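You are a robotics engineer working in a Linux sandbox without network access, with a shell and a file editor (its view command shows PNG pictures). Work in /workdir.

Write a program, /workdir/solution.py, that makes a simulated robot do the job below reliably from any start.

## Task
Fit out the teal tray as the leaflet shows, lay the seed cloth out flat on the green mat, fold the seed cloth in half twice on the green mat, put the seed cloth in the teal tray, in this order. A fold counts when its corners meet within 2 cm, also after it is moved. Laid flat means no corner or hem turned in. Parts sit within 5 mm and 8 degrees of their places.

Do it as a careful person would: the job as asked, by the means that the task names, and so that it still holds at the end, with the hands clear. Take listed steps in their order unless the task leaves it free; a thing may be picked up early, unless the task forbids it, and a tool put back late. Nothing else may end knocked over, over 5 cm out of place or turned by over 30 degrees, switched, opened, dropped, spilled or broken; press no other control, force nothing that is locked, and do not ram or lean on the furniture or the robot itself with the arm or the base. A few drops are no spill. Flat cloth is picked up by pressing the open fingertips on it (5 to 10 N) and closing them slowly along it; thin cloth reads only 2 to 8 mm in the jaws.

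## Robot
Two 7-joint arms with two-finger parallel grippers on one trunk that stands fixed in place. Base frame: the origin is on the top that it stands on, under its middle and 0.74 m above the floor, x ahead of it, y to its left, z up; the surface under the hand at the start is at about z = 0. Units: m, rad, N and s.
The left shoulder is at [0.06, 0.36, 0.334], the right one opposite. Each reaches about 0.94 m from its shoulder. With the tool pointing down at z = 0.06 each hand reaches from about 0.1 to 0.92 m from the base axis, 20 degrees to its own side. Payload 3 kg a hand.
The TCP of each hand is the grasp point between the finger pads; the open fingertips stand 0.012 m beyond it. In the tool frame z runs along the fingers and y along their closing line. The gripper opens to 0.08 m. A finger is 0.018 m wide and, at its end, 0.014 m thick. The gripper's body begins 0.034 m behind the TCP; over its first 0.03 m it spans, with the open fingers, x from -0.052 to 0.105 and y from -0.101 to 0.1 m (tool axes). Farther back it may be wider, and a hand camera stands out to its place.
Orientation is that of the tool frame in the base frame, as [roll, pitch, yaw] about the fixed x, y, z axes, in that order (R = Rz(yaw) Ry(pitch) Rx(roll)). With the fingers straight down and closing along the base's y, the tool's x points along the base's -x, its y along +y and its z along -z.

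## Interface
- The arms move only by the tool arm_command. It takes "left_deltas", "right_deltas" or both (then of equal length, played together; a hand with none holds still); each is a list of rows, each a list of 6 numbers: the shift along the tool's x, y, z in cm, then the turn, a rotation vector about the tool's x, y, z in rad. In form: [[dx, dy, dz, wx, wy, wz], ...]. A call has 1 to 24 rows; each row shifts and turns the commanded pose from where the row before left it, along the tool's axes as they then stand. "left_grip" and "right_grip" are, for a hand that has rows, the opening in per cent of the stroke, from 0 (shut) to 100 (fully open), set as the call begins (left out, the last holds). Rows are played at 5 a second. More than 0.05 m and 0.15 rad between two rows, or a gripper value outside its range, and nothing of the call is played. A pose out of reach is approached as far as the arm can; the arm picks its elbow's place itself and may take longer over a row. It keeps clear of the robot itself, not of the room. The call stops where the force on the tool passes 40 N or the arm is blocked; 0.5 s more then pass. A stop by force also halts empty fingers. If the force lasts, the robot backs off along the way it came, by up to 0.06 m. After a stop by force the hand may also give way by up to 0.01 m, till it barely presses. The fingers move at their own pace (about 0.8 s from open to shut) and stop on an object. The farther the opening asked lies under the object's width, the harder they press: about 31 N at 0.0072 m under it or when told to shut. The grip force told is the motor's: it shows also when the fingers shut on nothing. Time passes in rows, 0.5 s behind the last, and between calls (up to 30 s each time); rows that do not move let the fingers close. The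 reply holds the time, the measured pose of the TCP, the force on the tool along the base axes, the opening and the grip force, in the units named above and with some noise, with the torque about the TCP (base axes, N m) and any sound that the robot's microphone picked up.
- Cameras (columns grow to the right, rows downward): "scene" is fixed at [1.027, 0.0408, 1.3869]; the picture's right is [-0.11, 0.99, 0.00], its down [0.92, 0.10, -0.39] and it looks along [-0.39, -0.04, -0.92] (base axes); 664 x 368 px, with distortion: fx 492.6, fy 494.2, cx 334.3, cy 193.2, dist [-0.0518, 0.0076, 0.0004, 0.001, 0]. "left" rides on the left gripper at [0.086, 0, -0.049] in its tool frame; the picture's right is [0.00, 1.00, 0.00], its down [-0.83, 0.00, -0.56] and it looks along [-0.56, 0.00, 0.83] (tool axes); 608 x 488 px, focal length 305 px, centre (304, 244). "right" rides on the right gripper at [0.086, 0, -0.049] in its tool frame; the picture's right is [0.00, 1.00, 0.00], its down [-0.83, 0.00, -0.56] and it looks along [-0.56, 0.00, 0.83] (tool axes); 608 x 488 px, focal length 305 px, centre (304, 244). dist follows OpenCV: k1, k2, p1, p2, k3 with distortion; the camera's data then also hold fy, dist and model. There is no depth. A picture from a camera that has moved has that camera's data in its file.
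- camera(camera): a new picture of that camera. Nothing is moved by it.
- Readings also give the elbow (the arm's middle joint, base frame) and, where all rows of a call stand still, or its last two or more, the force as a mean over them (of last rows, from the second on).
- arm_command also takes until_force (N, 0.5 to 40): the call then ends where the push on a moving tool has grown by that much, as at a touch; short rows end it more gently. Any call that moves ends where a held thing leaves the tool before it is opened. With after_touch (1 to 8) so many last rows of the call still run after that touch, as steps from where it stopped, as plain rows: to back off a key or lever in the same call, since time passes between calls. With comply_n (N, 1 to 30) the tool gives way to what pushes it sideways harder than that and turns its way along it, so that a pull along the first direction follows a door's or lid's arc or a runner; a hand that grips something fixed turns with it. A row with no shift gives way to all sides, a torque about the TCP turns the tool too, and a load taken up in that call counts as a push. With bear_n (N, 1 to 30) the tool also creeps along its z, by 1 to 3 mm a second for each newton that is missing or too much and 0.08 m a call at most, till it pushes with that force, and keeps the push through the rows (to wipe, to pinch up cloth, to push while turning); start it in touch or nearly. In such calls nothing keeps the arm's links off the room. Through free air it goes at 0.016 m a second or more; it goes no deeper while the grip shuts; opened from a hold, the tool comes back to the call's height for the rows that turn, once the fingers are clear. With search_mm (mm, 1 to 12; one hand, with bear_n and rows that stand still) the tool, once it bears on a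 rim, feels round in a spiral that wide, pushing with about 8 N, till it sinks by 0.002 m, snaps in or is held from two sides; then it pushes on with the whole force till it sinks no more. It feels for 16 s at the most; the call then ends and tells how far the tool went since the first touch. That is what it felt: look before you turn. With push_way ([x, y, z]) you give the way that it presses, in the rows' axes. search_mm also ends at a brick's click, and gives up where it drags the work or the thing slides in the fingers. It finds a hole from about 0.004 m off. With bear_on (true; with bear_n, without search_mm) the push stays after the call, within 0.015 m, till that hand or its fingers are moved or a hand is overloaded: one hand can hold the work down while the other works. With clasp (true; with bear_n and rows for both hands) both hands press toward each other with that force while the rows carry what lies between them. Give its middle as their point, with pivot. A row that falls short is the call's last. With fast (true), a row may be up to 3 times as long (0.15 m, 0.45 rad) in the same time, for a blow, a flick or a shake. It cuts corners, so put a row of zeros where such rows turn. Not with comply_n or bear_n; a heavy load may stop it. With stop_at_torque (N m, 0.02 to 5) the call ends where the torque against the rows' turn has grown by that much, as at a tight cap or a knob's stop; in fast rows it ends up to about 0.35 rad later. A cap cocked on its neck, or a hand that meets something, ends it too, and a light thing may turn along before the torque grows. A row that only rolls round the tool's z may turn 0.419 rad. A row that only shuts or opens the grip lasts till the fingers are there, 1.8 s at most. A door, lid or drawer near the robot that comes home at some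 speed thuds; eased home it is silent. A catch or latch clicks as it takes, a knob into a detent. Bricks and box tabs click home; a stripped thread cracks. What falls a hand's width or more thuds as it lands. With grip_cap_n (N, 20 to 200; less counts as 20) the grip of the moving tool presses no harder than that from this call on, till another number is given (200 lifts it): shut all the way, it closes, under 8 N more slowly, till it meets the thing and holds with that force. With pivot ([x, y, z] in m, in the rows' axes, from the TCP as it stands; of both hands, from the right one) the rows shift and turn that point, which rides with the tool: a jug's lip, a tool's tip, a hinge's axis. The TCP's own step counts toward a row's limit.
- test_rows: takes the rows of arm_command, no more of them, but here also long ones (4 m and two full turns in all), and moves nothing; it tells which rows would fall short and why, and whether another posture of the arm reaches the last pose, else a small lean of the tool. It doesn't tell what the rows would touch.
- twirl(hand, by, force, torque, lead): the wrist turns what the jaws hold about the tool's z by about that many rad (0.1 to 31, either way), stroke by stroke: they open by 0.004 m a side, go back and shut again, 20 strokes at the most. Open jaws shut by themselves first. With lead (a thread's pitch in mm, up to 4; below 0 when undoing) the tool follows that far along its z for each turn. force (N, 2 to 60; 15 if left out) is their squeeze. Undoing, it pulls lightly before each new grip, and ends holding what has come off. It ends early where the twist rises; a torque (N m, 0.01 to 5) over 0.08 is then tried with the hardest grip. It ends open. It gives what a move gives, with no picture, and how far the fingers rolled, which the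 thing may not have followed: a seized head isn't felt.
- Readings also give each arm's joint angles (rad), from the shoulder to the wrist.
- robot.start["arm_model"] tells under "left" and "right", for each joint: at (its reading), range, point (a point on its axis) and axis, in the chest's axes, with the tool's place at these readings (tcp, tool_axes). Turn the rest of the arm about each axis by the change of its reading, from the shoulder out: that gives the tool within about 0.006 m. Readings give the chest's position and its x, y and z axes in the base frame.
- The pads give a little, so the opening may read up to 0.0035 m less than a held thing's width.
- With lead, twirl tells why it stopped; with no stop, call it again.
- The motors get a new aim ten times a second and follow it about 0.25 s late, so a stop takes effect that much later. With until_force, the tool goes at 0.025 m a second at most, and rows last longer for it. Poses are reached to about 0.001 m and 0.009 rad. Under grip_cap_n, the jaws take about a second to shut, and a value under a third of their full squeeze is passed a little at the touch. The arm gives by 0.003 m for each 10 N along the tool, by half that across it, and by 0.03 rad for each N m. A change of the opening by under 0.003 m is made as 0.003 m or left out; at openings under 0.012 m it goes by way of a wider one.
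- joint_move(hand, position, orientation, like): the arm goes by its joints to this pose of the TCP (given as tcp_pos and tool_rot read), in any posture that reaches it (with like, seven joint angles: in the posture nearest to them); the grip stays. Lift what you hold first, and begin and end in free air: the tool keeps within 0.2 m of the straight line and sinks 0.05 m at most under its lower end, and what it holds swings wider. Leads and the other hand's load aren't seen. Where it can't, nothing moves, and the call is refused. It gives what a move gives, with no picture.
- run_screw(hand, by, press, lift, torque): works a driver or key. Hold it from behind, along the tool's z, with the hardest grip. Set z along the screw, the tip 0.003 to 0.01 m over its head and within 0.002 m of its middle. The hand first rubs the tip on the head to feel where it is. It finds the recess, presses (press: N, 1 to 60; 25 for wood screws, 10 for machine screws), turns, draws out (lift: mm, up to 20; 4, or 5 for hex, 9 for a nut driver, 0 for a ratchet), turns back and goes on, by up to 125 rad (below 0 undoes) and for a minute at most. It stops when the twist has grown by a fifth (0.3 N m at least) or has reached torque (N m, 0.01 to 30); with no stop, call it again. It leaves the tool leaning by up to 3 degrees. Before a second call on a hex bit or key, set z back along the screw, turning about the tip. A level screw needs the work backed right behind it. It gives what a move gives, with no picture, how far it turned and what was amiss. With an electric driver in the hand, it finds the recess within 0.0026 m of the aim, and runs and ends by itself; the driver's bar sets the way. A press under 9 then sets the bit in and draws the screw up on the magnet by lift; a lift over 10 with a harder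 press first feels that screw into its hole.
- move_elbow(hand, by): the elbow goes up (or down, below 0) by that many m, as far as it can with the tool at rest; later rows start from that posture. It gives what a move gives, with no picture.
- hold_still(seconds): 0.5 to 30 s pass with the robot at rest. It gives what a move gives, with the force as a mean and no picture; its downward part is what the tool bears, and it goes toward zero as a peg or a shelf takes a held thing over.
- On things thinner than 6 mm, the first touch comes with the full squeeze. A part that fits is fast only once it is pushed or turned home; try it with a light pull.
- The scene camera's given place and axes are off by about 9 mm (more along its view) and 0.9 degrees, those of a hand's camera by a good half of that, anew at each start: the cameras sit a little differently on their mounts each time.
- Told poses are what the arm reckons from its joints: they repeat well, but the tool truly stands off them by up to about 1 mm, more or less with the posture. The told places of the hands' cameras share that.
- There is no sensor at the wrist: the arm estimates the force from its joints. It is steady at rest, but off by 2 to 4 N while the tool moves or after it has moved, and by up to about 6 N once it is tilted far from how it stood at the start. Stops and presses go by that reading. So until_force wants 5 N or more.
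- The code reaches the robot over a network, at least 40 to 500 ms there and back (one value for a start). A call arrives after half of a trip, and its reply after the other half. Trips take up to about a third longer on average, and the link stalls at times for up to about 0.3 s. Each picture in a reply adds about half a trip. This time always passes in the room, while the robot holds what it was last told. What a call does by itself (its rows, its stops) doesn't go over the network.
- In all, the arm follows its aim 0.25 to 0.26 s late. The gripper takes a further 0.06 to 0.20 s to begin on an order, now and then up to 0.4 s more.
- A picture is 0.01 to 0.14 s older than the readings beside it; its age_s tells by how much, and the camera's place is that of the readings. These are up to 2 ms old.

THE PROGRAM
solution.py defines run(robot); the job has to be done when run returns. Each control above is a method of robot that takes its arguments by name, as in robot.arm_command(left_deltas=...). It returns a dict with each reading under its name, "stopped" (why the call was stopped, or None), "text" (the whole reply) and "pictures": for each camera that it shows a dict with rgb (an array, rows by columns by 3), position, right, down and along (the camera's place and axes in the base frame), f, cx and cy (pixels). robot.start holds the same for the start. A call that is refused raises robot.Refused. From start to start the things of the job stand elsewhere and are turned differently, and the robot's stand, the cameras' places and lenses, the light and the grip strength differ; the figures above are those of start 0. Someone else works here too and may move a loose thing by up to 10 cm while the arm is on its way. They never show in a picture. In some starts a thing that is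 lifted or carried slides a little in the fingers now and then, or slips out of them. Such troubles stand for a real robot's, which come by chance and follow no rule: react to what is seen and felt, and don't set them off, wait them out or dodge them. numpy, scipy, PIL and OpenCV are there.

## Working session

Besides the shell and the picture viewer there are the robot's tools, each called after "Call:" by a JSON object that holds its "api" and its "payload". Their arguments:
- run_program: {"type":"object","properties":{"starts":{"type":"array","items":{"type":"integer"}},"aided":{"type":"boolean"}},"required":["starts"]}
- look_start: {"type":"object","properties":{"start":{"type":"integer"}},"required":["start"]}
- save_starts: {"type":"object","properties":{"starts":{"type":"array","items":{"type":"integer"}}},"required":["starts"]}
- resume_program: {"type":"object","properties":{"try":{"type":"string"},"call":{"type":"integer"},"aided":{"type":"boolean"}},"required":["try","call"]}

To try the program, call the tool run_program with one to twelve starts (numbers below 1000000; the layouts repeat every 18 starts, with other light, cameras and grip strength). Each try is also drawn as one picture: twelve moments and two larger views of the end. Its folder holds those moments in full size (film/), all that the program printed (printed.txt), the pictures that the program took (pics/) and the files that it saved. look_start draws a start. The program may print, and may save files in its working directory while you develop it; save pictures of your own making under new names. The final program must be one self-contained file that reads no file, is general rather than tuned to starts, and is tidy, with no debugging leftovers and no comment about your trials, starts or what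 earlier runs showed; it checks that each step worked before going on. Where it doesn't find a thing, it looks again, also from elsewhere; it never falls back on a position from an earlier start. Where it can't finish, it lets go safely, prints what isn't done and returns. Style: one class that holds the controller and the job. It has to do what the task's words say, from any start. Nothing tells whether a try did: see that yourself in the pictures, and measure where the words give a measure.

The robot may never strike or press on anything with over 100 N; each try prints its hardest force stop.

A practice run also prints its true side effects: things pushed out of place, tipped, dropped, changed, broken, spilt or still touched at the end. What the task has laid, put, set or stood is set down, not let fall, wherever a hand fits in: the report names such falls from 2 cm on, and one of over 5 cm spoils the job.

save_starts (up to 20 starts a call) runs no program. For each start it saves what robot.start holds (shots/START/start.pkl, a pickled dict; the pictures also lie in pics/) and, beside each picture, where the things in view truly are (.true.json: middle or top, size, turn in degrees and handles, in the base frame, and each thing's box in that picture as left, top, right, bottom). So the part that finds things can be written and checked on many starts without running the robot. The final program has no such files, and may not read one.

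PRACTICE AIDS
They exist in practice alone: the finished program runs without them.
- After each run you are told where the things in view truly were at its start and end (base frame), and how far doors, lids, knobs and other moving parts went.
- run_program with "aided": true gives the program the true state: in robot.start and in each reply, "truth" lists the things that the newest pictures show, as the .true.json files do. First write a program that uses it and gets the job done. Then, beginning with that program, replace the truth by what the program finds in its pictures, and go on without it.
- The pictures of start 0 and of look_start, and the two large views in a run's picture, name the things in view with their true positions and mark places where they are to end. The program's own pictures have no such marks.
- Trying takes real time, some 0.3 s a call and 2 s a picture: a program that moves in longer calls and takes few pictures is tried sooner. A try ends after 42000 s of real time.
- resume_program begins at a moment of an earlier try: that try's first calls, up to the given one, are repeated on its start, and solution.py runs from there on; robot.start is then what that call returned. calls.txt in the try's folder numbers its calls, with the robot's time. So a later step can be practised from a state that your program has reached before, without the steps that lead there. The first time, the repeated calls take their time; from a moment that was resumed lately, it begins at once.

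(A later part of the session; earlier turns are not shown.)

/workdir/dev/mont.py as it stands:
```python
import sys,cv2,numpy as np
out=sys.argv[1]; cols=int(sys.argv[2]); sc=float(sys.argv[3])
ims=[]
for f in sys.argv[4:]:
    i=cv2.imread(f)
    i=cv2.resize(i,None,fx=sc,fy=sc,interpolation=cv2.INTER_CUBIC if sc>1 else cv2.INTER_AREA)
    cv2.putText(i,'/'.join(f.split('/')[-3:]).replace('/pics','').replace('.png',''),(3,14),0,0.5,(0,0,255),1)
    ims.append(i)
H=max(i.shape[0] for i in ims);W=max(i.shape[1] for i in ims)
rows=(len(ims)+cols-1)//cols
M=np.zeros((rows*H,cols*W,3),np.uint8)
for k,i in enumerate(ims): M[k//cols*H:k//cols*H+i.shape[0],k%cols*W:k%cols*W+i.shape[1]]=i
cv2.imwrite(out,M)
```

Call:
{"api": "run_program", "payload": {"starts": [84,85,86,87,88,89,90,91,92,93,94,95], "aided": true}}

```text
start 84: the program ran to its end; ended at 2597 s after 1221 calls; force stops 0; side effects: none; picture: runs/136_start84/film.png
truly, at the start (base frame, m): teal tray middle [0.536, 0.227, 0.016], turned 79.0 degrees; bamboo lath middle [0.569, -0.535, 0.015], turned 63.0 degrees; bamboo lath middle [0.556, -0.444, 0.022], turned 91.0 degrees; bamboo lath middle [0.555, -0.39, 0.022], turned 91.0 degrees; bamboo lath middle [0.612, -0.336, 0.022], turned 86.0 degrees; white seed label middle [0.386, -0.39, 0.049], turned 91.0 degrees; seed cloth middle [0.513, -0.054, 0.021], its own corners [[0.611, -0.07, 0.013], [0.545, -0.035, 0.001], [0.427, -0.02, 0.001], [0.536, -0.104, 0.001]], 15% lying open; green mat top [0.51, -0.095, 0.0], turned 90.0 degrees; teal tray top [0.542, 0.225, 0.016], turned 79.0 degrees; parts board middle [0.526, -0.417, 0.014], turned 91.0 degrees
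truly, at the end (base frame, m): teal tray middle [0.536, 0.227, 0.016], turned 79.0 degrees; bamboo lath middle [0.569, -0.535, 0.015], turned 63.0 degrees; bamboo lath middle [0.556, -0.444, 0.022], turned 91.0 degrees; bamboo lath middle [0.555, -0.39, 0.022], turned 91.0 degrees; bamboo lath middle [0.612, -0.336, 0.022], turned 86.0 degrees; white seed label middle [0.386, -0.39, 0.049], turned 91.0 degrees; seed cloth middle [0.55, -0.094, 0.004], its own corners [[0.621, 0.063, 0.003], [0.619, 0.065, 0.001], [0.621, -0.253, 0.001], [0.619, -0.254, 0.002]], 48% lying open; green mat top [0.51, -0.095, 0.0], turned 90.0 degrees; teal tray top [0.542, 0.225, 0.016], turned 79.0 degrees; parts board middle [0.526, -0.417, 0.014], turned 91.0 degrees; leaflet middle [0.208, -0.085, 0.133], turned 83.0 degrees
Stopped, because a fold did not come out square. Not done: fold the cloth twice; put the cloth in the tray.

start 85: the program ran to its end; ended at 584 s after 317 calls; force stops 0; side effects: none; picture: runs/136_start85/film.png
truly, at the start (base frame, m): teal tray middle [0.535, 0.322, 0.016], turned 94.0 degrees; bamboo lath middle [0.502, -0.472, 0.01], turned -58.0 degrees; bamboo lath middle [0.55, -0.338, 0.022], turned 80.0 degrees; bamboo lath middle [0.56, -0.284, 0.022], turned 80.0 degrees; bamboo lath middle [0.569, -0.231, 0.022], turned 80.0 degrees; white seed label middle [0.394, -0.251, 0.049], turned 80.0 degrees; seed cloth middle [0.49, -0.059, 0.021], its own corners [[0.587, -0.042, 0.018], [0.52, -0.035, 0.001], [0.401, -0.048, 0.001], [0.523, -0.089, 0.001]], 16% lying open; green mat top [0.51, 0.005, 0.0], turned 90.0 degrees; teal tray top [0.542, 0.322, 0.016], turned 94.0 degrees; parts board middle [0.525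, -0.306, 0.014], turned 80.0 degrees; leaflet middle [0.202, 0.021, 0.133], turned 93.0 degrees
truly, at the end (base frame, m): teal tray middle [0.535, 0.322, 0.016], turned 94.0 degrees; bamboo lath middle [0.502, -0.472, 0.01], turned -58.0 degrees; bamboo lath middle [0.55, -0.338, 0.022], turned 80.0 degrees; bamboo lath middle [0.56, -0.284, 0.022], turned 80.0 degrees; bamboo lath middle [0.569, -0.231, 0.022], turned 80.0 degrees; white seed label middle [0.393, -0.254, 0.049], turned 80.0 degrees; seed cloth middle [0.547, 0.333, 0.009], its own corners [[0.639, 0.282, 0.023], [0.636, 0.279, 0.017], [0.634, 0.281, 0.027], [0.637, 0.284, 0.029]], 26% lying open; green mat top [0.51, 0.005, 0.0], turned 90.0 degrees; teal tray top [0.542, 0.322, 0.016], turned 94.0 degrees; parts board middle [0.525, -0.306, 0.014], turned 80.0 degrees; leaflet middle [0.202, 0.021, 0.133], turned 93.0 degrees

start 86: the program ran to its end; ended at 1429 s after 766 calls; force stops 0; side effects: none; picture: runs/136_start86/film.png
truly, at the start (base frame, m): teal tray middle [0.507, 0.321, 0.016], turned 87.0 degrees; bamboo lath middle [0.511, -0.497, 0.011], turned 165.0 degrees; bamboo lath middle [0.546, -0.349, 0.022], turned 88.0 degrees; bamboo lath middle [0.548, -0.295, 0.022], turned 88.0 degrees; bamboo lath middle [0.549, -0.241, 0.022], turned 88.0 degrees; white seed label middle [0.379, -0.286, 0.049], turned 88.0 degrees; seed cloth middle [0.446, 0.018, 0.025], its own corners [[0.547, 0.01, 0.008], [0.459, 0.01, 0.001], [0.386, 0.028, 0.001], [0.476, -0.001, 0.039]], 16% lying open; green mat top [0.51, 0.005, 0.0], turned 90.0 degrees; teal tray top [0.514, 0.321, 0.016], turned 87.0 degrees; parts board middle [0.517, -0.321, 0.014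], turned 88.0 degrees
truly, at the end (base frame, m): teal tray middle [0.507, 0.321, 0.016], turned 87.0 degrees; bamboo lath middle [0.511, -0.497, 0.011], turned 165.0 degrees; bamboo lath middle [0.546, -0.349, 0.022], turned 88.0 degrees; bamboo lath middle [0.548, -0.295, 0.022], turned 88.0 degrees; bamboo lath middle [0.549, -0.241, 0.022], turned 88.0 degrees; white seed label middle [0.379, -0.286, 0.049], turned 88.0 degrees; seed cloth middle [0.506, 0.323, 0.01], its own corners [[0.578, 0.244, 0.011], [0.57, 0.244, 0.009], [0.577, 0.248, 0.017], [0.58, 0.247, 0.015]], 24% lying open; green mat top [0.51, 0.005, 0.0], turned 90.0 degrees; teal tray top [0.514, 0.321, 0.016], turned 87.0 degrees; parts board middle [0.517, -0.321, 0.014], turned 88.0 degrees; leaflet middle [0.194, -0.019, 0.133], turned 93.0 degrees
Stopped, because the cloth did not stay folded in the tray. Not done: put the cloth in the tray.

start 87: the program ran to its end; ended at 671 s after 386 calls; force stops 0; side effects: none; picture: runs/136_start87/film.png
truly, at the start (base frame, m): teal tray middle [0.512, 0.328, 0.016], turned 88.0 degrees; bamboo lath middle [0.503, -0.438, 0.014], turned 105.0 degrees; bamboo lath middle [0.534, -0.343, 0.022], turned 88.0 degrees; bamboo lath middle [0.536, -0.289, 0.022], turned 88.0 degrees; bamboo lath middle [0.587, -0.211, 0.013], turned 111.0 degrees; white seed label middle [0.367, -0.281, 0.049], turned 88.0 degrees; seed cloth middle [0.535, -0.025, 0.021], its own corners [[0.628, 0.011, 0.011], [0.568, 0.001, 0.001], [0.45, -0.004, 0.002], [0.571, -0.075, 0.001]], 16% lying open; green mat top [0.51, 0.005, 0.0], turned 90.0 degrees; teal tray top [0.519, 0.328, 0.016], turned 88.0 degrees; parts board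 middle [0.505, -0.315, 0.014], turned 88.0 degrees; leaflet middle [0.173, 0.012, 0.133], turned 90.0 degrees
truly, at the end (base frame, m): teal tray middle [0.512, 0.328, 0.016], turned 88.0 degrees; bamboo lath middle [0.503, -0.438, 0.014], turned 105.0 degrees; bamboo lath middle [0.534, -0.343, 0.022], turned 88.0 degrees; bamboo lath middle [0.536, -0.289, 0.022], turned 88.0 degrees; bamboo lath middle [0.587, -0.21, 0.013], turned 111.0 degrees; white seed label middle [0.367, -0.281, 0.049], turned 88.0 degrees; seed cloth middle [0.521, 0.343, 0.013], its own corners [[0.601, 0.276, 0.016], [0.602, 0.284, 0.02], [0.61, 0.283, 0.019], [0.608, 0.287, 0.014]], 23% lying open; green mat top [0.51, 0.005, 0.0], turned 90.0 degrees; teal tray top [0.519, 0.328, 0.016], turned 88.0 degrees; parts board middle [0.505, -0.315, 0.014], turned 88.0 degrees; leaflet middle [0.173, 0.012, 0.133], turned 90.0 degrees
Stopped, because the cloth was not found. Not done: lay the cloth flat; fold the cloth twice; put the cloth in the tray.

start 88: the program ran to its end; ended at 537 s after 293 calls; force stops 0; side effects: none; picture: runs/136_start88/film.png
truly, at the start (base frame, m): teal tray middle [0.529, 0.32, 0.016], turned 88.0 degrees; bamboo lath middle [0.556, -0.466, 0.01], turned 117.0 degrees; bamboo lath middle [0.544, -0.342, 0.022], turned 88.0 degrees; bamboo lath middle [0.546, -0.288, 0.022], turned 88.0 degrees; bamboo lath middle [0.548, -0.234, 0.022], turned 88.0 degrees; seed cloth middle [0.512, 0.004, 0.025], its own corners [[0.61, 0.024, 0.013], [0.527, 0.016, 0.001], [0.417, 0.003, 0.001], [0.543, -0.028, 0.033]], 14% lying open; green mat top [0.51, 0.005, 0.0], turned 90.0 degrees; teal tray top [0.536, 0.32, 0.016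], turned 88.0 degrees; parts board middle [0.515, -0.314, 0.014], turned 88.0 degrees
truly, at the end (base frame, m): teal tray middle [0.529, 0.32, 0.016], turned 88.0 degrees; bamboo lath middle [0.556, -0.466, 0.01], turned 117.0 degrees; bamboo lath middle [0.544, -0.342, 0.022], turned 88.0 degrees; bamboo lath middle [0.546, -0.288, 0.022], turned 88.0 degrees; bamboo lath middle [0.548, -0.234, 0.022], turned 88.0 degrees; white seed label middle [0.377, -0.28, 0.049], turned 88.0 degrees; seed cloth middle [0.541, 0.325, 0.01], its own corners [[0.616, 0.252, 0.023], [0.62, 0.255, 0.025], [0.622, 0.258, 0.021], [0.614, 0.253, 0.014]], 26% lying open; green mat top [0.51, 0.005, 0.0], turned 90.0 degrees; teal tray top [0.536, 0.32, 0.016], turned 88.0 degrees; parts board middle [0.515, -0.314, 0.014], turned 88.0 degrees

start 89: the program ran to its end; ended at 814 s after 465 calls; force stops 0; side effects: none; picture: runs/136_start89/film.png
truly, at the start (base frame, m): teal tray middle [0.522, 0.37, 0.016], turned 86.0 degrees; bamboo lath middle [0.461, -0.39, 0.012], turned -86.0 degrees; bamboo lath middle [0.539, -0.297, 0.022], turned 95.0 degrees; bamboo lath middle [0.535, -0.243, 0.022], turned 95.0 degrees; bamboo lath middle [0.529, -0.156, 0.006], turned -85.0 degrees; seed cloth middle [0.513, 0.03, 0.025], its own corners [[0.621, 0.017, 0.031], [0.548, 0.04, 0.001], [0.424, 0.037, 0.001], [0.541, 0.002, 0.033]], 15% lying open; teal tray top [0.529, 0.37, 0.016], turned 86.0 degrees; parts board middle [0.507, -0.273, 0.014], turned 95.0 degrees; leaflet middle [0.189, 0.063, 0.133], turned 84.0 degrees
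truly, at the end (base frame, m): teal tray middle [0.522, 0.37, 0.016], turned 86.0 degrees; bamboo lath middle [0.461, -0.39, 0.012], turned -86.0 degrees; bamboo lath middle [0.539, -0.297, 0.022], turned 95.0 degrees; bamboo lath middle [0.535, -0.243, 0.022], turned 95.0 degrees; bamboo lath middle [0.529, -0.156, 0.006], turned -85.0 degrees; white seed label middle [0.366, -0.255, 0.049], turned 95.0 degrees; seed cloth middle [0.531, 0.372, 0.009], its own corners [[0.598, 0.295, 0.013], [0.603, 0.297, 0.01], [0.607, 0.299, 0.016], [0.607, 0.297, 0.018]], 26% lying open; green mat top [0.51, 0.055, 0.0], turned 90.0 degrees; teal tray top [0.529, 0.37, 0.016], turned 86.0 degrees; parts board middle [0.507, -0.273, 0.014], turned 95.0 degrees; leaflet middle [0.189, 0.063, 0.133], turned 84.0 degrees

start 90: the program ran to its end; ended at 1919 s after 1037 calls; force stops 0; side effects: none; picture: runs/136_start90/film.png
truly, at the start (base frame, m): teal tray middle [0.513, 0.325, 0.016], turned 94.0 degrees; bamboo lath middle [0.463, -0.451, 0.012], turned 130.0 degrees; bamboo lath middle [0.539, -0.345, 0.022], turned 89.0 degrees; bamboo lath middle [0.54, -0.291, 0.022], turned 89.0 degrees; bamboo lath middle [0.484, -0.207, 0.01], turned -92.0 degrees; white seed label middle [0.371, -0.285, 0.049], turned 89.0 degrees; seed cloth middle [0.461, -0.041, 0.025], its own corners [[0.562, -0.03, 0.008], [0.491, -0.025, 0.001], [0.372, -0.034, 0.001], [0.482, -0.079, 0.03]], 14% lying open; green mat top [0.51, 0.005, 0.0], turned 90.0 degrees; teal tray top [0.519, 0.325, 0.016], turned 94.0 degrees; parts board middle [0.51, -0.318, 0.014], turned 89.0 degrees; leaflet middle [0.202, 0.034, 0.133], turned 77.0 degrees
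truly, at the end (base frame, m): teal tray middle [0.513, 0.325, 0.016], turned 94.0 degrees; bamboo lath middle [0.463, -0.451, 0.012], turned 130.0 degrees; bamboo lath middle [0.539, -0.345, 0.022], turned 89.0 degrees; bamboo lath middle [0.54, -0.291, 0.022], turned 89.0 degrees; bamboo lath middle [0.484, -0.208, 0.01], turned -91.0 degrees; white seed label middle [0.371, -0.285, 0.049], turned 89.0 degrees; seed cloth middle [0.534, -0.006, 0.003], its own corners [[0.69, 0.148, 0.001], [0.393, 0.145, 0.004], [0.379, -0.156, 0.008], [0.667, -0.12, 0.017]], 93% lying open; green mat top [0.51, 0.005, 0.0], turned 90.0 degrees; teal tray top [0.519, 0.325, 0.016], turned 94.0 degrees; leaflet middle [0.2, 0.035, 0.133], turned 77.0 degrees; parts board middle [0.51, -0.318, 0.014], turned 89.0 degrees
Stopped, because the cloth would not lie flat. Not done: lay the cloth flat; fold the cloth twice; put the cloth in the tray.

start 91: the program ran to its end; ended at 687 s after 375 calls; force stops 0; side effects: none; picture: runs/136_start91/film.png
truly, at the start (base frame, m): teal tray middle [0.537, 0.33, 0.016], turned 84.0 degrees; bamboo lath middle [0.475, -0.436, 0.006], turned -90.0 degrees; bamboo lath middle [0.56, -0.337, 0.022], turned 90.0 degrees; bamboo lath middle [0.56, -0.283, 0.022], turned 90.0 degrees; bamboo lath middle [0.457, -0.2, 0.01], turned 90.0 degrees; seed cloth middle [0.449, -0.056, 0.022], its own corners [[0.538, -0.081, 0.011], [0.474, -0.035, 0.001], [0.375, -0.03, 0.001], [0.477, -0.103, 0.001]], 15% lying open; green mat top [0.51, 0.005, 0.0], turned 90.0 degrees; teal tray top [0.544, 0.33, 0.016], turned 84.0 degrees; parts board middle [0.53, -0.31, 0.014], turned 90.0 degrees; leaflet middle [0.187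, -0.035, 0.133], turned 99.0 degrees
truly, at the end (base frame, m): teal tray middle [0.537, 0.33, 0.016], turned 84.0 degrees; bamboo lath middle [0.475, -0.436, 0.006], turned -90.0 degrees; bamboo lath middle [0.56, -0.337, 0.022], turned 90.0 degrees; bamboo lath middle [0.56, -0.283, 0.022], turned 90.0 degrees; bamboo lath middle [0.457, -0.2, 0.01], turned 90.0 degrees; white seed label middle [0.391, -0.28, 0.049], turned 90.0 degrees; seed cloth middle [0.547, 0.338, 0.009], its own corners [[0.629, 0.273, 0.02], [0.631, 0.27, 0.023], [0.625, 0.27, 0.023], [0.623, 0.27, 0.018]], 25% lying open; green mat top [0.51, 0.005, 0.0], turned 90.0 degrees; teal tray top [0.544, 0.33, 0.016], turned 84.0 degrees; parts board middle [0.53, -0.31, 0.014], turned 90.0 degrees; leaflet middle [0.187, -0.035, 0.133], turned 99.0 degrees
Stopped, because the cloth was not found. Not done: lay the cloth flat; fold the cloth twice; put the cloth in the tray.

start 92: the program ran to its end; ended at 482 s after 280 calls; force stops 0; side effects: none; picture: runs/136_start92/film.png
truly, at the start (base frame, m): teal tray middle [0.536, 0.38, 0.016], turned 88.0 degrees; bamboo lath middle [0.459, -0.391, 0.006], turned -82.0 degrees; bamboo lath middle [0.56, -0.287, 0.022], turned 90.0 degrees; bamboo lath middle [0.56, -0.233, 0.022], turned 90.0 degrees; bamboo lath middle [0.537, -0.169, 0.022], turned -90.0 degrees; white seed label middle [0.391, -0.23, 0.049], turned 90.0 degrees; seed cloth middle [0.506, 0.066, 0.024], its own corners [[0.611, 0.073, 0.005], [0.519, 0.092, 0.001], [0.425, 0.088, 0.001], [0.503, 0.024, 0.001]], 16% lying open; green mat top [0.51, 0.055, 0.0], turned 90.0 degrees; teal tray top [0.542, 0.38, 0.016], turned 88.0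 degrees; parts board middle [0.53, -0.26, 0.014], turned 90.0 degrees; leaflet middle [0.208, 0.024, 0.133], turned 82.0 degrees
truly, at the end (base frame, m): teal tray middle [0.536, 0.38, 0.016], turned 88.0 degrees; bamboo lath middle [0.459, -0.391, 0.006], turned -82.0 degrees; bamboo lath middle [0.56, -0.287, 0.022], turned 90.0 degrees; bamboo lath middle [0.56, -0.233, 0.022], turned 90.0 degrees; bamboo lath middle [0.537, -0.169, 0.022], turned -90.0 degrees; white seed label middle [0.391, -0.23, 0.049], turned 90.0 degrees; seed cloth middle [0.539, 0.386, 0.009], its own corners [[0.618, 0.315, 0.005], [0.619, 0.319, 0.012], [0.617, 0.318, 0.013], [0.612, 0.313, 0.005]], 25% lying open; green mat top [0.51, 0.055, 0.0], turned 90.0 degrees; teal tray top [0.542, 0.38, 0.016], turned 88.0 degrees; parts board middle [0.53, -0.26, 0.014], turned 90.0 degrees

start 93: the program ran to its end; ended at 1139 s after 578 calls; force stops 0; side effects: none; picture: runs/136_start93/film.png
truly, at the start (base frame, m): teal tray middle [0.552, 0.326, 0.016], turned 78.0 degrees; bamboo lath middle [0.406, -0.376, 0.018], turned 65.0 degrees; bamboo lath middle [0.549, -0.34, 0.022], turned 79.0 degrees; bamboo lath middle [0.559, -0.287, 0.022], turned 79.0 degrees; bamboo lath middle [0.586, -0.208, 0.015], turned -88.0 degrees; white seed label middle [0.393, -0.252, 0.049], turned 79.0 degrees; seed cloth middle [0.453, -0.013, 0.026], its own corners [[0.55, 0.013, 0.021], [0.487, 0.009, 0.001], [0.355, -0.012, 0.001], [0.481, -0.047, 0.016]], 15% lying open; green mat top [0.51, 0.005, 0.0], turned 90.0 degrees; teal tray top [0.559, 0.324, 0.016], turned 78.0 degrees; parts board middle [0.524, -0.308, 0.014], turned 79.0 degrees
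truly, at the end (base frame, m): teal tray middle [0.552, 0.326, 0.016], turned 78.0 degrees; bamboo lath middle [0.405, -0.379, 0.018], turned 65.0 degrees; bamboo lath middle [0.547, -0.341, 0.022], turned 80.0 degrees; bamboo lath middle [0.557, -0.288, 0.022], turned 80.0 degrees; bamboo lath middle [0.585, -0.208, 0.015], turned -87.0 degrees; white seed label middle [0.39, -0.258, 0.049], turned 80.0 degrees; seed cloth middle [0.569, 0.342, 0.009], its own corners [[0.646, 0.274, 0.016], [0.642, 0.27, 0.015], [0.643, 0.269, 0.023], [0.649, 0.271, 0.022]], 26% lying open; green mat top [0.51, 0.005, 0.0], turned 90.0 degrees; teal tray top [0.559, 0.324, 0.016], turned 78.0 degrees; parts board middle [0.522, -0.309, 0.014], turned 80.0 degrees; leaflet middle [0.197, 0.028, 0.133], turned 91.0 degrees
Stopped, because the cloth does not lie within the tray. Not done: put the cloth in the tray.

start 94: the program ran to its end; ended at 725 s after 390 calls; force stops 0; side effects: none; picture: runs/136_start94/film.png
truly, at the start (base frame, m): teal tray middle [0.522, 0.372, 0.016], turned 94.0 degrees; bamboo lath middle [0.356, -0.233, 0.006], turned 4.0 degrees; bamboo lath middle [0.56, -0.287, 0.022], turned 90.0 degrees; bamboo lath middle [0.56, -0.233, 0.022], turned 90.0 degrees; bamboo lath middle [0.577, -0.146, 0.012], turned 175.0 degrees; white seed label middle [0.391, -0.23, 0.049], turned 90.0 degrees; seed cloth middle [0.447, 0.104, 0.026], its own corners [[0.55, 0.122, 0.013], [0.466, 0.117, 0.001], [0.357, 0.12, 0.001], [0.464, 0.063, 0.04]], 15% lying open; green mat top [0.51, 0.055, 0.0], turned 90.0 degrees; teal tray top [0.528, 0.372, 0.016], turned 94.0 degrees; parts board middle [0.53, -0.26, 0.014], turned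 90.0 degrees
truly, at the end (base frame, m): teal tray middle [0.522, 0.372, 0.016], turned 94.0 degrees; bamboo lath middle [0.356, -0.233, 0.006], turned 4.0 degrees; bamboo lath middle [0.56, -0.287, 0.022], turned 90.0 degrees; bamboo lath middle [0.56, -0.233, 0.022], turned 90.0 degrees; bamboo lath middle [0.577, -0.146, 0.012], turned 175.0 degrees; white seed label middle [0.391, -0.23, 0.049], turned 90.0 degrees; seed cloth middle [0.518, 0.374, 0.009], its own corners [[0.601, 0.309, 0.006], [0.596, 0.303, 0.005], [0.598, 0.31, 0.013], [0.602, 0.308, 0.013]], 25% lying open; green mat top [0.51, 0.055, 0.0], turned 90.0 degrees; teal tray top [0.528, 0.372, 0.016], turned 94.0 degrees; parts board middle [0.53, -0.26, 0.014], turned 90.0 degrees; leaflet middle [0.176, 0.078, 0.133], turned 85.0 degrees
Stopped, because the cloth was not found. Not done: lay the cloth flat; fold the cloth twice; put the cloth in the tray.

start 95: the program ran to its end; ended at 1044 s after 579 calls; force stops 0; side effects: none; picture: runs/136_start95/film.png
truly, at the start (base frame, m): teal tray middle [0.509, 0.225, 0.016], turned 83.0 degrees; bamboo lath middle [0.424, -0.535, 0.011], turned 61.0 degrees; bamboo lath middle [0.519, -0.441, 0.022], turned 84.0 degrees; bamboo lath middle [0.525, -0.387, 0.022], turned 84.0 degrees; bamboo lath middle [0.422, -0.312, 0.019], turned -98.0 degrees; white seed label middle [0.357, -0.366, 0.049], turned 84.0 degrees; seed cloth middle [0.474, -0.092, 0.021], its own corners [[0.575, -0.084, 0.012], [0.502, -0.07, 0.001], [0.387, -0.08, 0.001], [0.489, -0.13, 0.001]], 17% lying open; green mat top [0.51, -0.095, 0.0], turned 90.0 degrees; teal tray top [0.515, 0.224, 0.016], turned 83.0 degrees;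 parts board middle [0.492, -0.411, 0.014], turned 84.0 degrees; leaflet middle [0.183, -0.076, 0.133], turned 94.0 degrees
truly, at the end (base frame, m): teal tray middle [0.509, 0.225, 0.016], turned 83.0 degrees; bamboo lath middle [0.424, -0.535, 0.011], turned 61.0 degrees; bamboo lath middle [0.519, -0.441, 0.022], turned 84.0 degrees; bamboo lath middle [0.525, -0.387, 0.022], turned 84.0 degrees; bamboo lath middle [0.422, -0.312, 0.019], turned -98.0 degrees; white seed label middle [0.357, -0.366, 0.049], turned 84.0 degrees; seed cloth middle [0.515, 0.235, 0.01], its own corners [[0.586, 0.161, 0.021], [0.593, 0.166, 0.022], [0.594, 0.166, 0.024], [0.586, 0.167, 0.023]], 25% lying open; green mat top [0.51, -0.095, 0.0], turned 90.0 degrees; teal tray top [0.515, 0.224, 0.016], turned 83.0 degrees; parts board middle [0.492, -0.411, 0.014], turned 84.0 degrees; leaflet middle [0.183, -0.076, 0.133], turned 94.0 degrees
Stopped, because the cloth did not stay folded in the tray. Not done: put the cloth in the tray.
```

```bash
cd /workdir; python3 dev/t_att.py 136; for d in runs/136_*; do echo $d $(grep -E "square|   J" $d/log.txt | cut -c1-28) $(cat $d/printed.txt); done
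```

```text
84 s21 n2 z[1,1,17,11] L304 sk  0.1 F1 (0,-3)(2,-3) F2 (5,4)(9,2)(4,0) 10 b3 END 10 the cloth does not lie wit
84 s75 n3 z[1,1,13,15] L306 sk-11.5 F1 (2,-2)(-2,-1) a fold did not come out sq
85 s14 n3 z[1,3,12,2] L305 sk -6.4 F1 (1,-2)(-1,-2) F2 (9,-2)(10,0)(7,-3) 13 b4 END 13 b4 OK
86 s16 n1 z[1,1,12,13] L311 sk-14.0 F1 (0,-5)(1,1) F2 (8,-4)(8,-7)(1,-9) 11 b3 END 9 b5 the cloth did not stay fol
86 s36 n2 z[1,1,14,11] L309 sk-13.3 F1 (2,-3)(-1,3) F2 (8,-2)(10,0)(9,-2) 12 b4 END 12 b6 the cloth did not stay fol
87 s9  n2 z[1,1,1,8] L311 sk -6.8 F1 (0,-2)(0,-2) F2 (10,2)(12,1)(7,0) 12 b3 END 13 b4 the cloth did not stay fol
88 s13 n2 z[1,5,10,4] L313 sk-13.1 F1 (2,-2)(-2,2) F2 (8,-1)(7,-4)(5,-7) 12 b3 END 13 b3 OK
89 s5  n1 z[1,3,13,11] L310 sk -1.1 F1 (2,1)(-1,2) F2 (13,2)(11,0)(8,-2) 14 b4 END 11 the cloth does not lie wit
89 s16 n1 z[1,1,13,12] L310 sk-14.5 F1 (1,-6)(1,0) F2 (8,-1)(7,-3)(-7,-7) 16 b8 END 10 b2 OK
91 s10 n1 z[1,1,12,13] L309 sk -7.3 F1 (-1,-5)(-1,-3) F2 (9,1)(11,1)(4,0) 11 b2 END 9 b1 the cloth did not stay fol
92 s11 n1 z[1,9,1,12] L306 sk-10.9 F1 (2,-1)(-1,3) F2 (10,-3)(11,3)(9,-1) 12 b5 END 12 b6 OK
93 s7  n1 z[7,1,11,12] L304 sk -6.0 F1 (1,-2)(0,3) F2 (9,-2)(11,2)(8,-2) 15 b4 END 14 the cloth does not lie wit
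93 s20 n1 z[1,1,1,3] L309 sk -6.3 F1 (0,-3)(2,-3) F2 (7,2)(11,-3)(6,-5) 12 b2 END 10 the cloth does not lie wit
94 s10 n1 z[2,1,2,9] L311 sk -7.0 F1 (1,-4)(0,-2) F2 (9,2)(10,1)(6,-2) 12 b2 END 11 b3 the cloth did not stay fol
95 s12 n1 z[1,1,13,3] L308 sk -3.2 F1 (-1,-5)(1,-4) F2 (4,3)(6,-1)(-4,-2) 10 b2 END 9 b2 the cloth did not stay fol
95 s31 n3 z[1,1,17,1] L304 sk -3.5 F1 (1,-5)(-1,-3) F2 (7,0)(8,-2)(0,-3) 9 b1 END 10 b5 the cloth did not stay fol
runs/136_start84 square -10.2 170.0 110.0 square 4.9 170.0 110.0 square -9.1 170.0 110.0 square 0.1 170.0 110.0 J [ 0.69 0.29 0.06 2.1 square 4.1 170.0 170.0 square -9.9 170.0 170.0 square -0.5 170.0 170.0 square -7.1 170.0 170.0 square 4.5 170.0 170.0 square -11.5 170.0 170.0 TROUBLE a fold did not come Stopped, because a fold did not come out square. Not done: fold the cloth twice; put the cloth in the tray.
runs/136_start85 square -0.0 170.0 170.0 square -4.7 170.0 170.0 square -6.4 170.0 170.0 J [ 0.21 0.24 0.48 2.2
runs/136_start86 square 3.0 160.0 170.0 square -14.0 160.0 170.0 J [ 0.2 0.24 0.48 2.2 square 7.4 150.0 170.0 square -5.5 150.0 170.0 square -6.0 150.0 170.0 square 3.7 160.0 170.0 square -13.3 160.0 170.0 J [ 0.36 0.22 0.32 2.2 Stopped, because the cloth did not stay folded in the tray. Not done: put the cloth in the tray.
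runs/136_start87 square 6.0 170.0 170.0 square -4.8 170.0 170.0 square -3.9 170.0 170.0 square -0.7 160.0 170.0 square -4.0 160.0 170.0 square -5.9 170.0 170.0 J [ 0.26 0.23 0.41 2.2 Stopped, because the cloth was not found. Not done: lay the cloth flat; fold the cloth twice; put the cloth in the tray.
runs/136_start88 square 1.8 160.0 170.0 square -13.1 160.0 170.0 J [-0.08 0.31 0.77 2.2
runs/136_start89 J [-0.5 0.44 1.16 2.2 square 1.3 140.0 170.0 square -14.5 140.0 170.0 J [-0.48 0.42 1.14 2.3
runs/136_start90 Stopped, because the cloth would not lie flat. Not done: lay the cloth flat; fold the cloth twice; put the cloth in the tray.
runs/136_start91 square -0.1 160.0 170.0 square -3.2 170.0 170.0 square -7.3 170.0 170.0 J [ 0.04 0.27 0.65 2.2 Stopped, because the cloth was not found. Not done: lay the cloth flat; fold the cloth twice; put the cloth in the tray.
runs/136_start92 square 3.7 130.0 170.0 square -10.9 130.0 170.0 J [-0.44 0.38 1.09 2.3
runs/136_start93 square 4.4 170.0 170.0 square 1.8 170.0 170.0 square -5.2 170.0 170.0 J [ 0.41 0.22 0.27 2.3 square -0.9 170.0 170.0 square -2.4 170.0 170.0 square -3.3 170.0 170.0 J [ 0. 0.27 0.68 2.2 Stopped, because the cloth does not lie within the tray. Not done: put the cloth in the tray.
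runs/136_start94 square 0.4 130.0 170.0 square -7.0 130.0 170.0 J [-0.49 0.44 1.16 2.2 Stopped, because the cloth was not found. Not done: lay the cloth flat; fold the cloth twice; put the cloth in the tray.
runs/136_start95 J [ 0.54 0.3 0.22 2.1 J [ 0.5 0.3 0.26 2.1 Stopped, because the cloth did not stay folded in the tray. Not done: put the cloth in the tray.
```

```bash
cd /workdir && grep -E "^show|slip" runs/136_start90/log.txt | awk '{printf "%s ",($1=="show")? $2 ":" (($3=="area")?"":$3) ($3=="FLAT"?$4:"") "/" $(NF-2) : "slip"}'; echo; python3 dev/mont.py v/a.png 10 0.4 $(ls runs/136_start90/show_*.png | head -50)
```

```text
1:/0.13 2:/0.35 3:/0.35 4:/0.44 5:sweep/0.88 6:sweep/0.88 7:sweep/0.89 8:sweep/0.92 9:sweep/0.92 10:/0.92 11:V[open]/0.95 12:sweep/0.98 13:sweep/0.97 14:sweep/0.98 15:sweep/0.97 16:/0.98 17:V[open]/0.97 18:sweep/0.99 19:sweep/0.99 20:sweep/0.98 21:sweep/0.98 22:/0.98 23:V[open]/0.97 24:sweep/0.98 25:sweep/0.98 26:sweep/0.95 27:sweep/0.96 28:/0.96 29:V[open]/0.96 30:sweep/0.98 31:sweep/0.98 32:sweep/0.97 33:sweep/0.96 34:/0.97 35:V[open]/0.98 36:sweep/0.99 37:sweep/0.98 38:sweep/0.93 39:sweep/0.93 40:/0.93 41:/0.32 42:/0.29 43:/0.25 44:/0.26 45:/0.43 46:/0.43 47:/0.44 48:/0.82 49:V[open]/0.95 50:sweep/0.98 51:sweep/0.90 52:sweep/0.87 53:sweep/0.87 54:/0.87 55:V[open]/0.97 56:sweep/0.98 57:sweep/0.96 58:sweep/0.95 59:sweep/0.95 60:/0.95 61:/0.40 62:/0.35 63:sweep/0.93 64:sweep/0.91 65:sweep/0.82 66:sweep/0.82 67:/0.82 68:V[open]/0.96 69:sweep/0.97 70:sweep/0.96 71:sweep/0.95 72:sweep/0.97 73:/0.97 
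```

View /workdir/v/a.png

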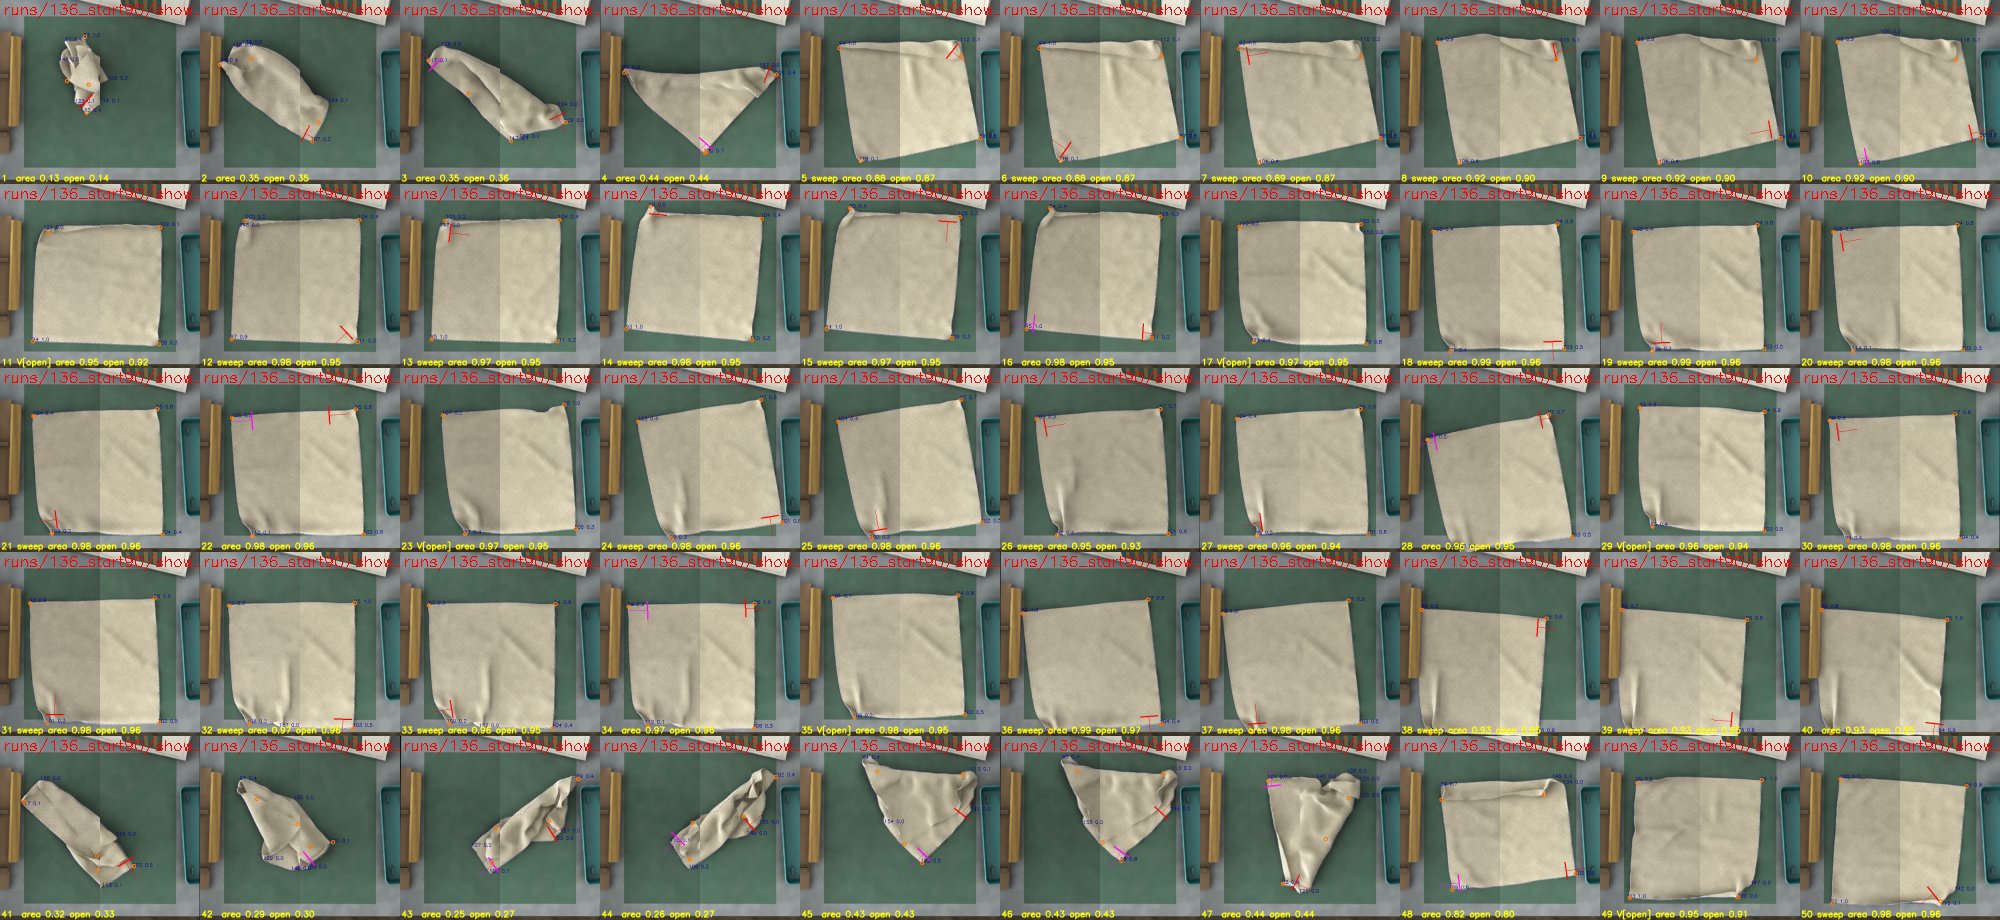

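```bash
cd /workdir && grep -B2 -E "^show (12|17|18|22|24|30|36|50|56|69) " runs/136_start90/log.txt | grep -v "^--" | paste - - - | sed 's/\. */ /g;s/  */ /g' | cut -c1-190; python3 - <<'E'
import cv2,numpy as np
ims=[]
for n,(x,y) in ((12,(60,70)),(17,(60,290)),(18,(60,310)),(22,(60,310)),(29,(60,280)),(30,(60,300)),(49,(270,290)),(50,(270,300)),(55,(60,290)),(56,(60,300))):
    im=cv2.imread('/workdir/runs/136_start90/show_%02d.png'%n)
    ims.append(cv2.resize(im[y:y+140,x:x+140] if n<55 else im[:,20:480],(380,380),interpolation=cv2.INTER_CUBIC))
cv2.imwrite('/workdir/v/a.png',np.vstack([np.hstack(ims[:5]),np.hstack(ims[5:])]))
E
```

```text
 shape [285 302 311 309 ] [107 104 99 120 ] [4 1 0 0 ]	 corners [[370, 152, 13], [675, 148, 1], [668, -167, 1], [372, -135, 11]] sides [287 305 315 298 ] 0 95 0 016	show 12 sweep area 0 98 o
 shape [301 302 295 278 ] [100 95 115 89 ] [1 0 0 6 ]	 corners [[679, 168, 1], [380, 156, 11], [387, -148, 15], [675, -112, 6]] sides [280 299 304 290 ] 0 95 0 016	show 17 V[open] area 0 97 
 shape [314 309 304 284 ] [107 92 106 85 ] [0 2 1 6 ]	 corners [[692, 164, 1], [379, 147, 7], [399, -163, 10], [698, -120, 6]] sides [284 314 311 302 ] 0 96 0 016	show 18 sweep area 0 99 ope
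 shape [312 309 296 279 ] [106 94 108 106 ] [0 1 0 3 ]	 corners [[696, 162, 1], [383, 143, 7], [405, -166, 10], [700, -116, 13]] sides [278 314 310 299 ] 0 96 0 018	show 22 area 0 98 open 0 
 shape [313 310 306 280 ] [102 95 105 92 ] [0 1 0 8 ]	 corners [[666, 209, 1], [359, 156, 9], [414, -151, 10], [706, -67, 13]] sides [279 312 312 304 ] 0 96 0 017	show 24 sweep area 0 98 ope
 shape [312 313 302 284 ] [107 99 100 89 ] [0 1 0 6 ]	 corners [[708, 154, 1], [395, 141, 3], [411, -172, 8], [710, -126, 12]] sides [280 313 313 303 ] 0 96 0 018	show 30 sweep area 0 98 ope
 shape [311 317 306 285 ] [107 99 99 85 ] [0 0 1 7 ]	 corners [[709, 157, 1], [398, 124, 3], [433, -189, 9], [730, -121, 12]] sides [279 313 315 305 ] 0 97 0 017	show 36 sweep area 0 99 open
 shape [313 314 276 301 ] [ 98 103 93 115 ] [0 0 4 0 ]	 corners [[698, -166, 4], [388, -145, 13], [405, 170, 1], [693, 105, 1]] sides [271 311 316 295 ] 0 96 0 017	show 50 sweep area 0 98 op
 shape [298 312 313 275 ] [123 100 98 98 ] [0 0 0 3 ]	 corners [[711, -133, 4], [398, -144, 10], [392, 170, 1], [681, 137, 1]] sides [272 313 314 291 ] 0 95 0 017	show 56 sweep area 0 98 ope
 shape [311 304 294 283 ] [ 93 103 99 139 ] [0 4 0 0 ]	 corners [[697, 150, 1], [386, 135, 4], [398, -170, 9], [687, -122, 17]] sides [273 311 305 293 ] 0 94 0 02	show 69 sweep area 0 97 ope
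```

View /workdir/v/a.png

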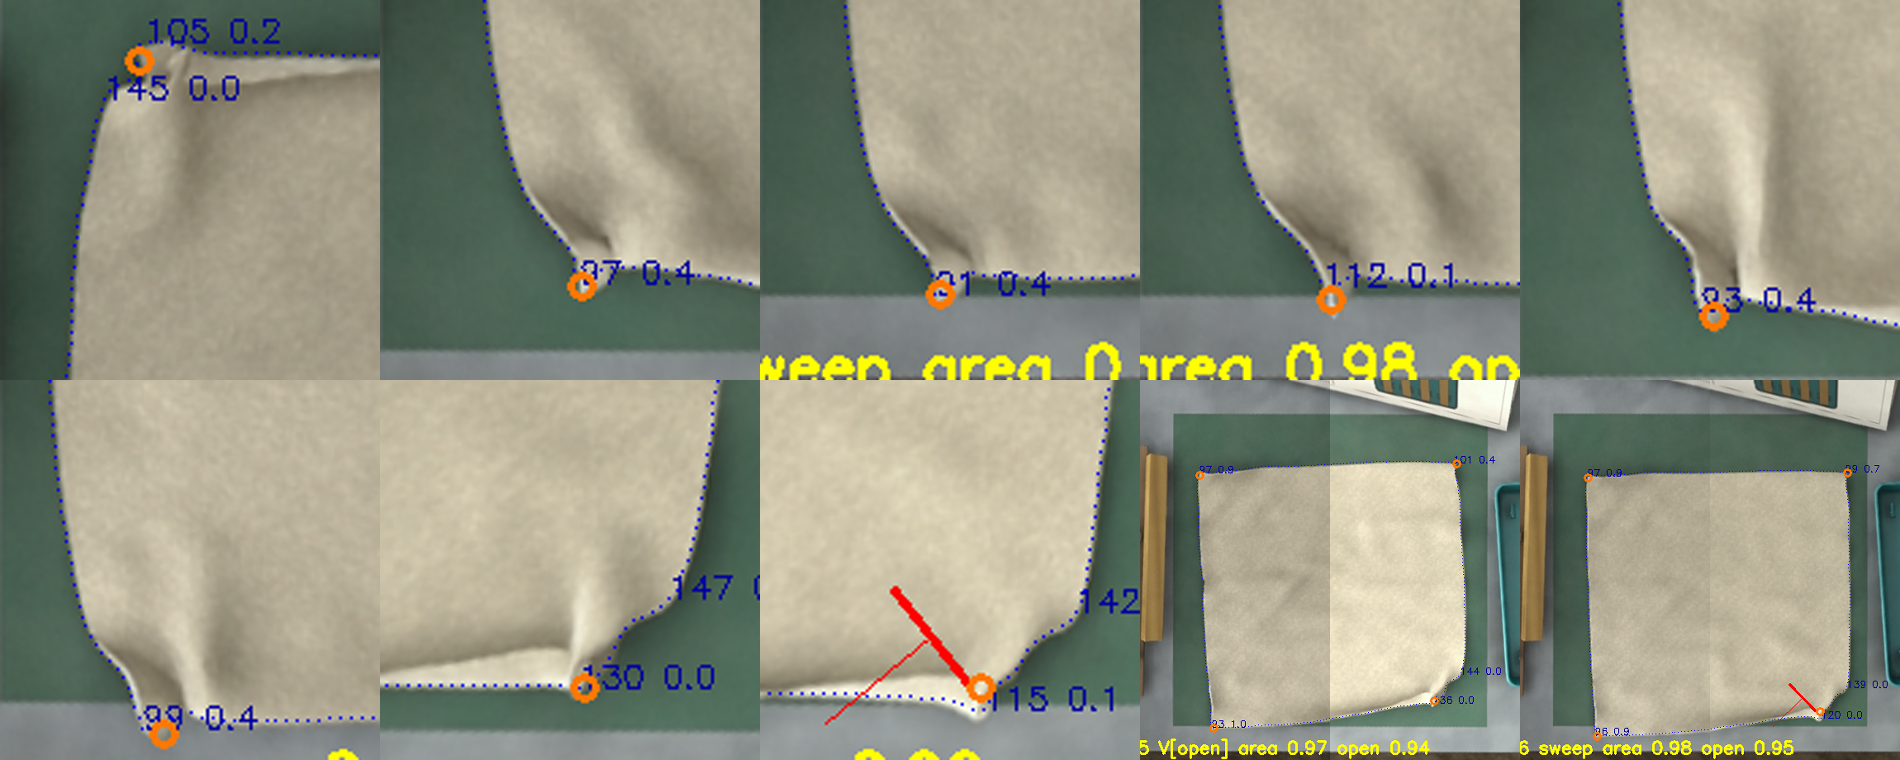

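```bash
cd /workdir && cat > dev/shows.sh <<'E'
#!/bin/bash
for d in "$@"; do echo -n "$d: "; grep -E "^show| slip |square|TROUBLE" /workdir/runs/$d/log.txt | awk '{ if ($1=="show") { t=($3=="area")?"":substr($3,1,1); if (t=="s") printf "s"; else printf " %s%s/%s", $2, t ($3=="FLAT"?int($4):""), substr($(NF-2),3) } else if ($1=="square") printf " q"; else if ($1=="TROUBLE") printf " TROUBLE"; else printf " slip"}'; echo; done
E
chmod +x dev/shows.sh; dev/shows.sh $(cd runs; ls -d 136_*); tail -22 runs/136_start84/log.txt | cut -c1-140; python3 dev/mont.py v/a.png 5 0.78 runs/136_start84/show_25.png runs/136_start89/show_09.png runs/136_start93/show_{11,24}.png runs/136_start84/show_78.png
```

```text
136_start84:  1/13 2/32 3/24 4/38 5/57 6/87 7V/97ss 10/99 11V/98s 13/00 14V/97 15F0/00 q q 16/99 17V/97s 19/00 20V/97 21F0/00 q q 22f/01 23f/51 24t/26 25e/23 TROUBLE 26/22 27/29 28/48 29/51ssssss 36/91 37V/95sss 41/97 42V/97s 44/00 45V/97s 47/00 48V/97sss 52/99 53/33 54/34s 56V/00sss 60/98 61V/99sss 65/98 66V/97 67F0/00 q q 68/99 69V/97s 71F0/00 q q 72/99 73V/97s 75F0/01 q q 76f/99 77B/48 TROUBLE
136_start85:  1/14 2/28 3V/98 4F5/98 5/98 6V/99ss 9/00 10V/98 11F5/01 12/01 13V/97 14F0/00 q q q 15f/01 16f/51 17t/26 18e/24
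136_start86:  1/15 2/44 3/55 4V/95ssss 9/97 10V/96sss 14/98 15V/99 16F0/01 q q 17f/00 18f/51 19t/26 20e/22 TROUBLE 21/26 22/36 slip 23/33 24/29 25/43 26/78 27V/97 28F2/00 q q q 29/00 30V/96sss 34/97 35V/98 36F0/01 q q 37f/98 38f/50 39t/26 40e/23 TROUBLE
136_start87:  1/14 2/30 3/51 4/83 5V/00 6F0/01 q q q 7/02 8V/01 9F0/01 q q q 10f/01 11f/51 12t/26 13e/22 TROUBLE
136_start88:  1/12 2/33 3/40ssss 8/89 9V/00 10F5/02 11/02 12V/00 13F0/02 q q 14f/99 15f/50 16t/26 17e/24
136_start89:  1/13 2/34 3/59 4V/00 5F1/01 6f/01 7f/51 8t/26 9e/24 TROUBLE 10/36 11/54 12V/00s 14/01 15V/01 16F2/02 q q 17f/00 18f/51 19t/27 20e/23
136_start90:  1/13 2/35 3/35 4/44sssss 10/92 11V/95ssss 16/98 17V/97ssss 22/98 23V/97ssss 28/96 29V/96ssss 34/97 35V/98ssss 40/93 41/32 42/29 43/25 44/26 45/43 46/43 47/44 48/82 49V/95ssss 54/87 55V/97ssss 60/95 61/40 62/35ssss 67/82 68V/96ssss 73/97
136_start91:  1/12 2/32 3/27 4/70 5V/99ss 8/00 9V/99 10F3/02 q q q 11f/01 12f/51 13t/26 14e/23 TROUBLE
136_start92:  1/14 2/29 3/61sssss 9/93 10V/98 11F0/00 q q 12f/99 13f/51 14t/26 15e/23
136_start93:  1/12 2/34ss 5/81 6V/97 7F-1/00 q q q 8f/01 9f/51 10t/26 11e/23 TROUBLE 12/33 13/46ssss 18/91 19V/98 20F2/00 q q q 21f/01 22f/52 23t/26 24e/24 TROUBLE
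136_start94:  1/13 2/27 3/48 4/72 5/86 6/72 7/44 8/72 9V/99 10F1/01 q q 11f/00 12f/51 13t/26 14e/22 TROUBLE
136_start95:  1/15 2/31 3/37ssssss 10/93 11V/99 12F1/00 13f/00 14f/51 15t/26 16e/22 TROUBLE 17/45 18/37s 20V/99 21F3/99 22/99 23V/01s 25/00 26V/01 27F5/01 28/01 29V/01s 31F1/01 32f/01 33f/51 34t/26 35e/22 TROUBLE
   corners [[687, 70, 1], [381, 69, 15], [372, -245, 13], [681, -247, 1]] sides [317. 306. 314. 309.] 1.0 0.016
show 75 FLAT -0.4 area 1.01 open 1.00
   square 4.5 170.0 170.0
2544.5 pressed   l [409  31  14] F[1 0 1] w0.0 g22 | r [ 648 -211   13] F[ 0 -1  2] w0.0 g22 |  rt4119
2546.8 pulled    l [404  36  14] F[ 4 -4  6] w0.0 g22 | r [ 654 -217   13] F[-2  1  5] w0.0 g22 |  rt4123
   square -11.5 170.0 170.0
   skew -11.5
   shape [305. 307. 312. 312.] [105. 118.  99. 104.] [1. 7. 0. 0.]
   corners [[684, 64, 1], [382, 69, 15], [377, -242, 13], [686, -251, 1]] sides [315. 302. 311. 309.] 0.95 0.016
show 76 fold area 0.99 open 0.95
2560.8 pressed   l [530  43  14] F[1 1 5] w43.7 g0 | r [ 531 -228   13] F[-1 -1  4] w44.1 g0 |  rt4137
2571.3 pinch     l [530  44  14] F[0 0 8] w2.4 g28 | r [ 531 -227   13] F[ 1 -2  8] w2.4 g28 |  rt4163
2573.9 lifted    l [529  45  23] F[ 1  0 -3] w2.4 g28 | r [ 530 -227   25] F[-1 -1 -1] w2.4 g28 |  rt4169
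   CN pinched [[666,67,1],[399,67,15],[398,-249,14],[667,-251,1]] pairs 267 269 all 416 0.027
   CN up [[765,64,-38],[746,63,-34],[752,-250,-40],[761,-251,-31]] pairs 13 19 all 315 0.114
   CN laid [[621,63,3],[619,65,1],[621,-253,1],[619,-254,2]] pairs 2 3 all 319 0.028
   CN FOLDED [[621,63,3],[619,65,1],[621,-253,1],[619,-254,2]] pairs 2 3 all 319 0.028
   box [161. 321.] 0.91
   shape [152. 305. 154. 317.] [108. 100.  91. 101.] [ 0. 17.  0. -0.]
   corners [[621, 63, 3], [619, 65, 1], [621, -253, 1], [619, -254, 2]] sides [317.   3. 318.   2.] 0.48 0.028
show 77 BAD area 0.48 open 0.48
TROUBLE a fold did not come out square[ WARN:0@0.051] global loadsave.cpp:275 findDecoder imread_('runs/136_start84/show_78.png'): can't open/read file: check file path/integrity
Traceback (most recent call last):
  File "/workdir/dev/mont.py", line 6, in <module>
    i=cv2.resize(i,None,fx=sc,fy=sc,interpolation=cv2.INTER_CUBIC if sc>1 else cv2.INTER_AREA)
cv2.error: OpenCV(4.12.0) /io/opencv/modules/imgproc/src/resize.cpp:4208: error: (-215:Assertion failed) !ssize.empty() in function 'resize'
```

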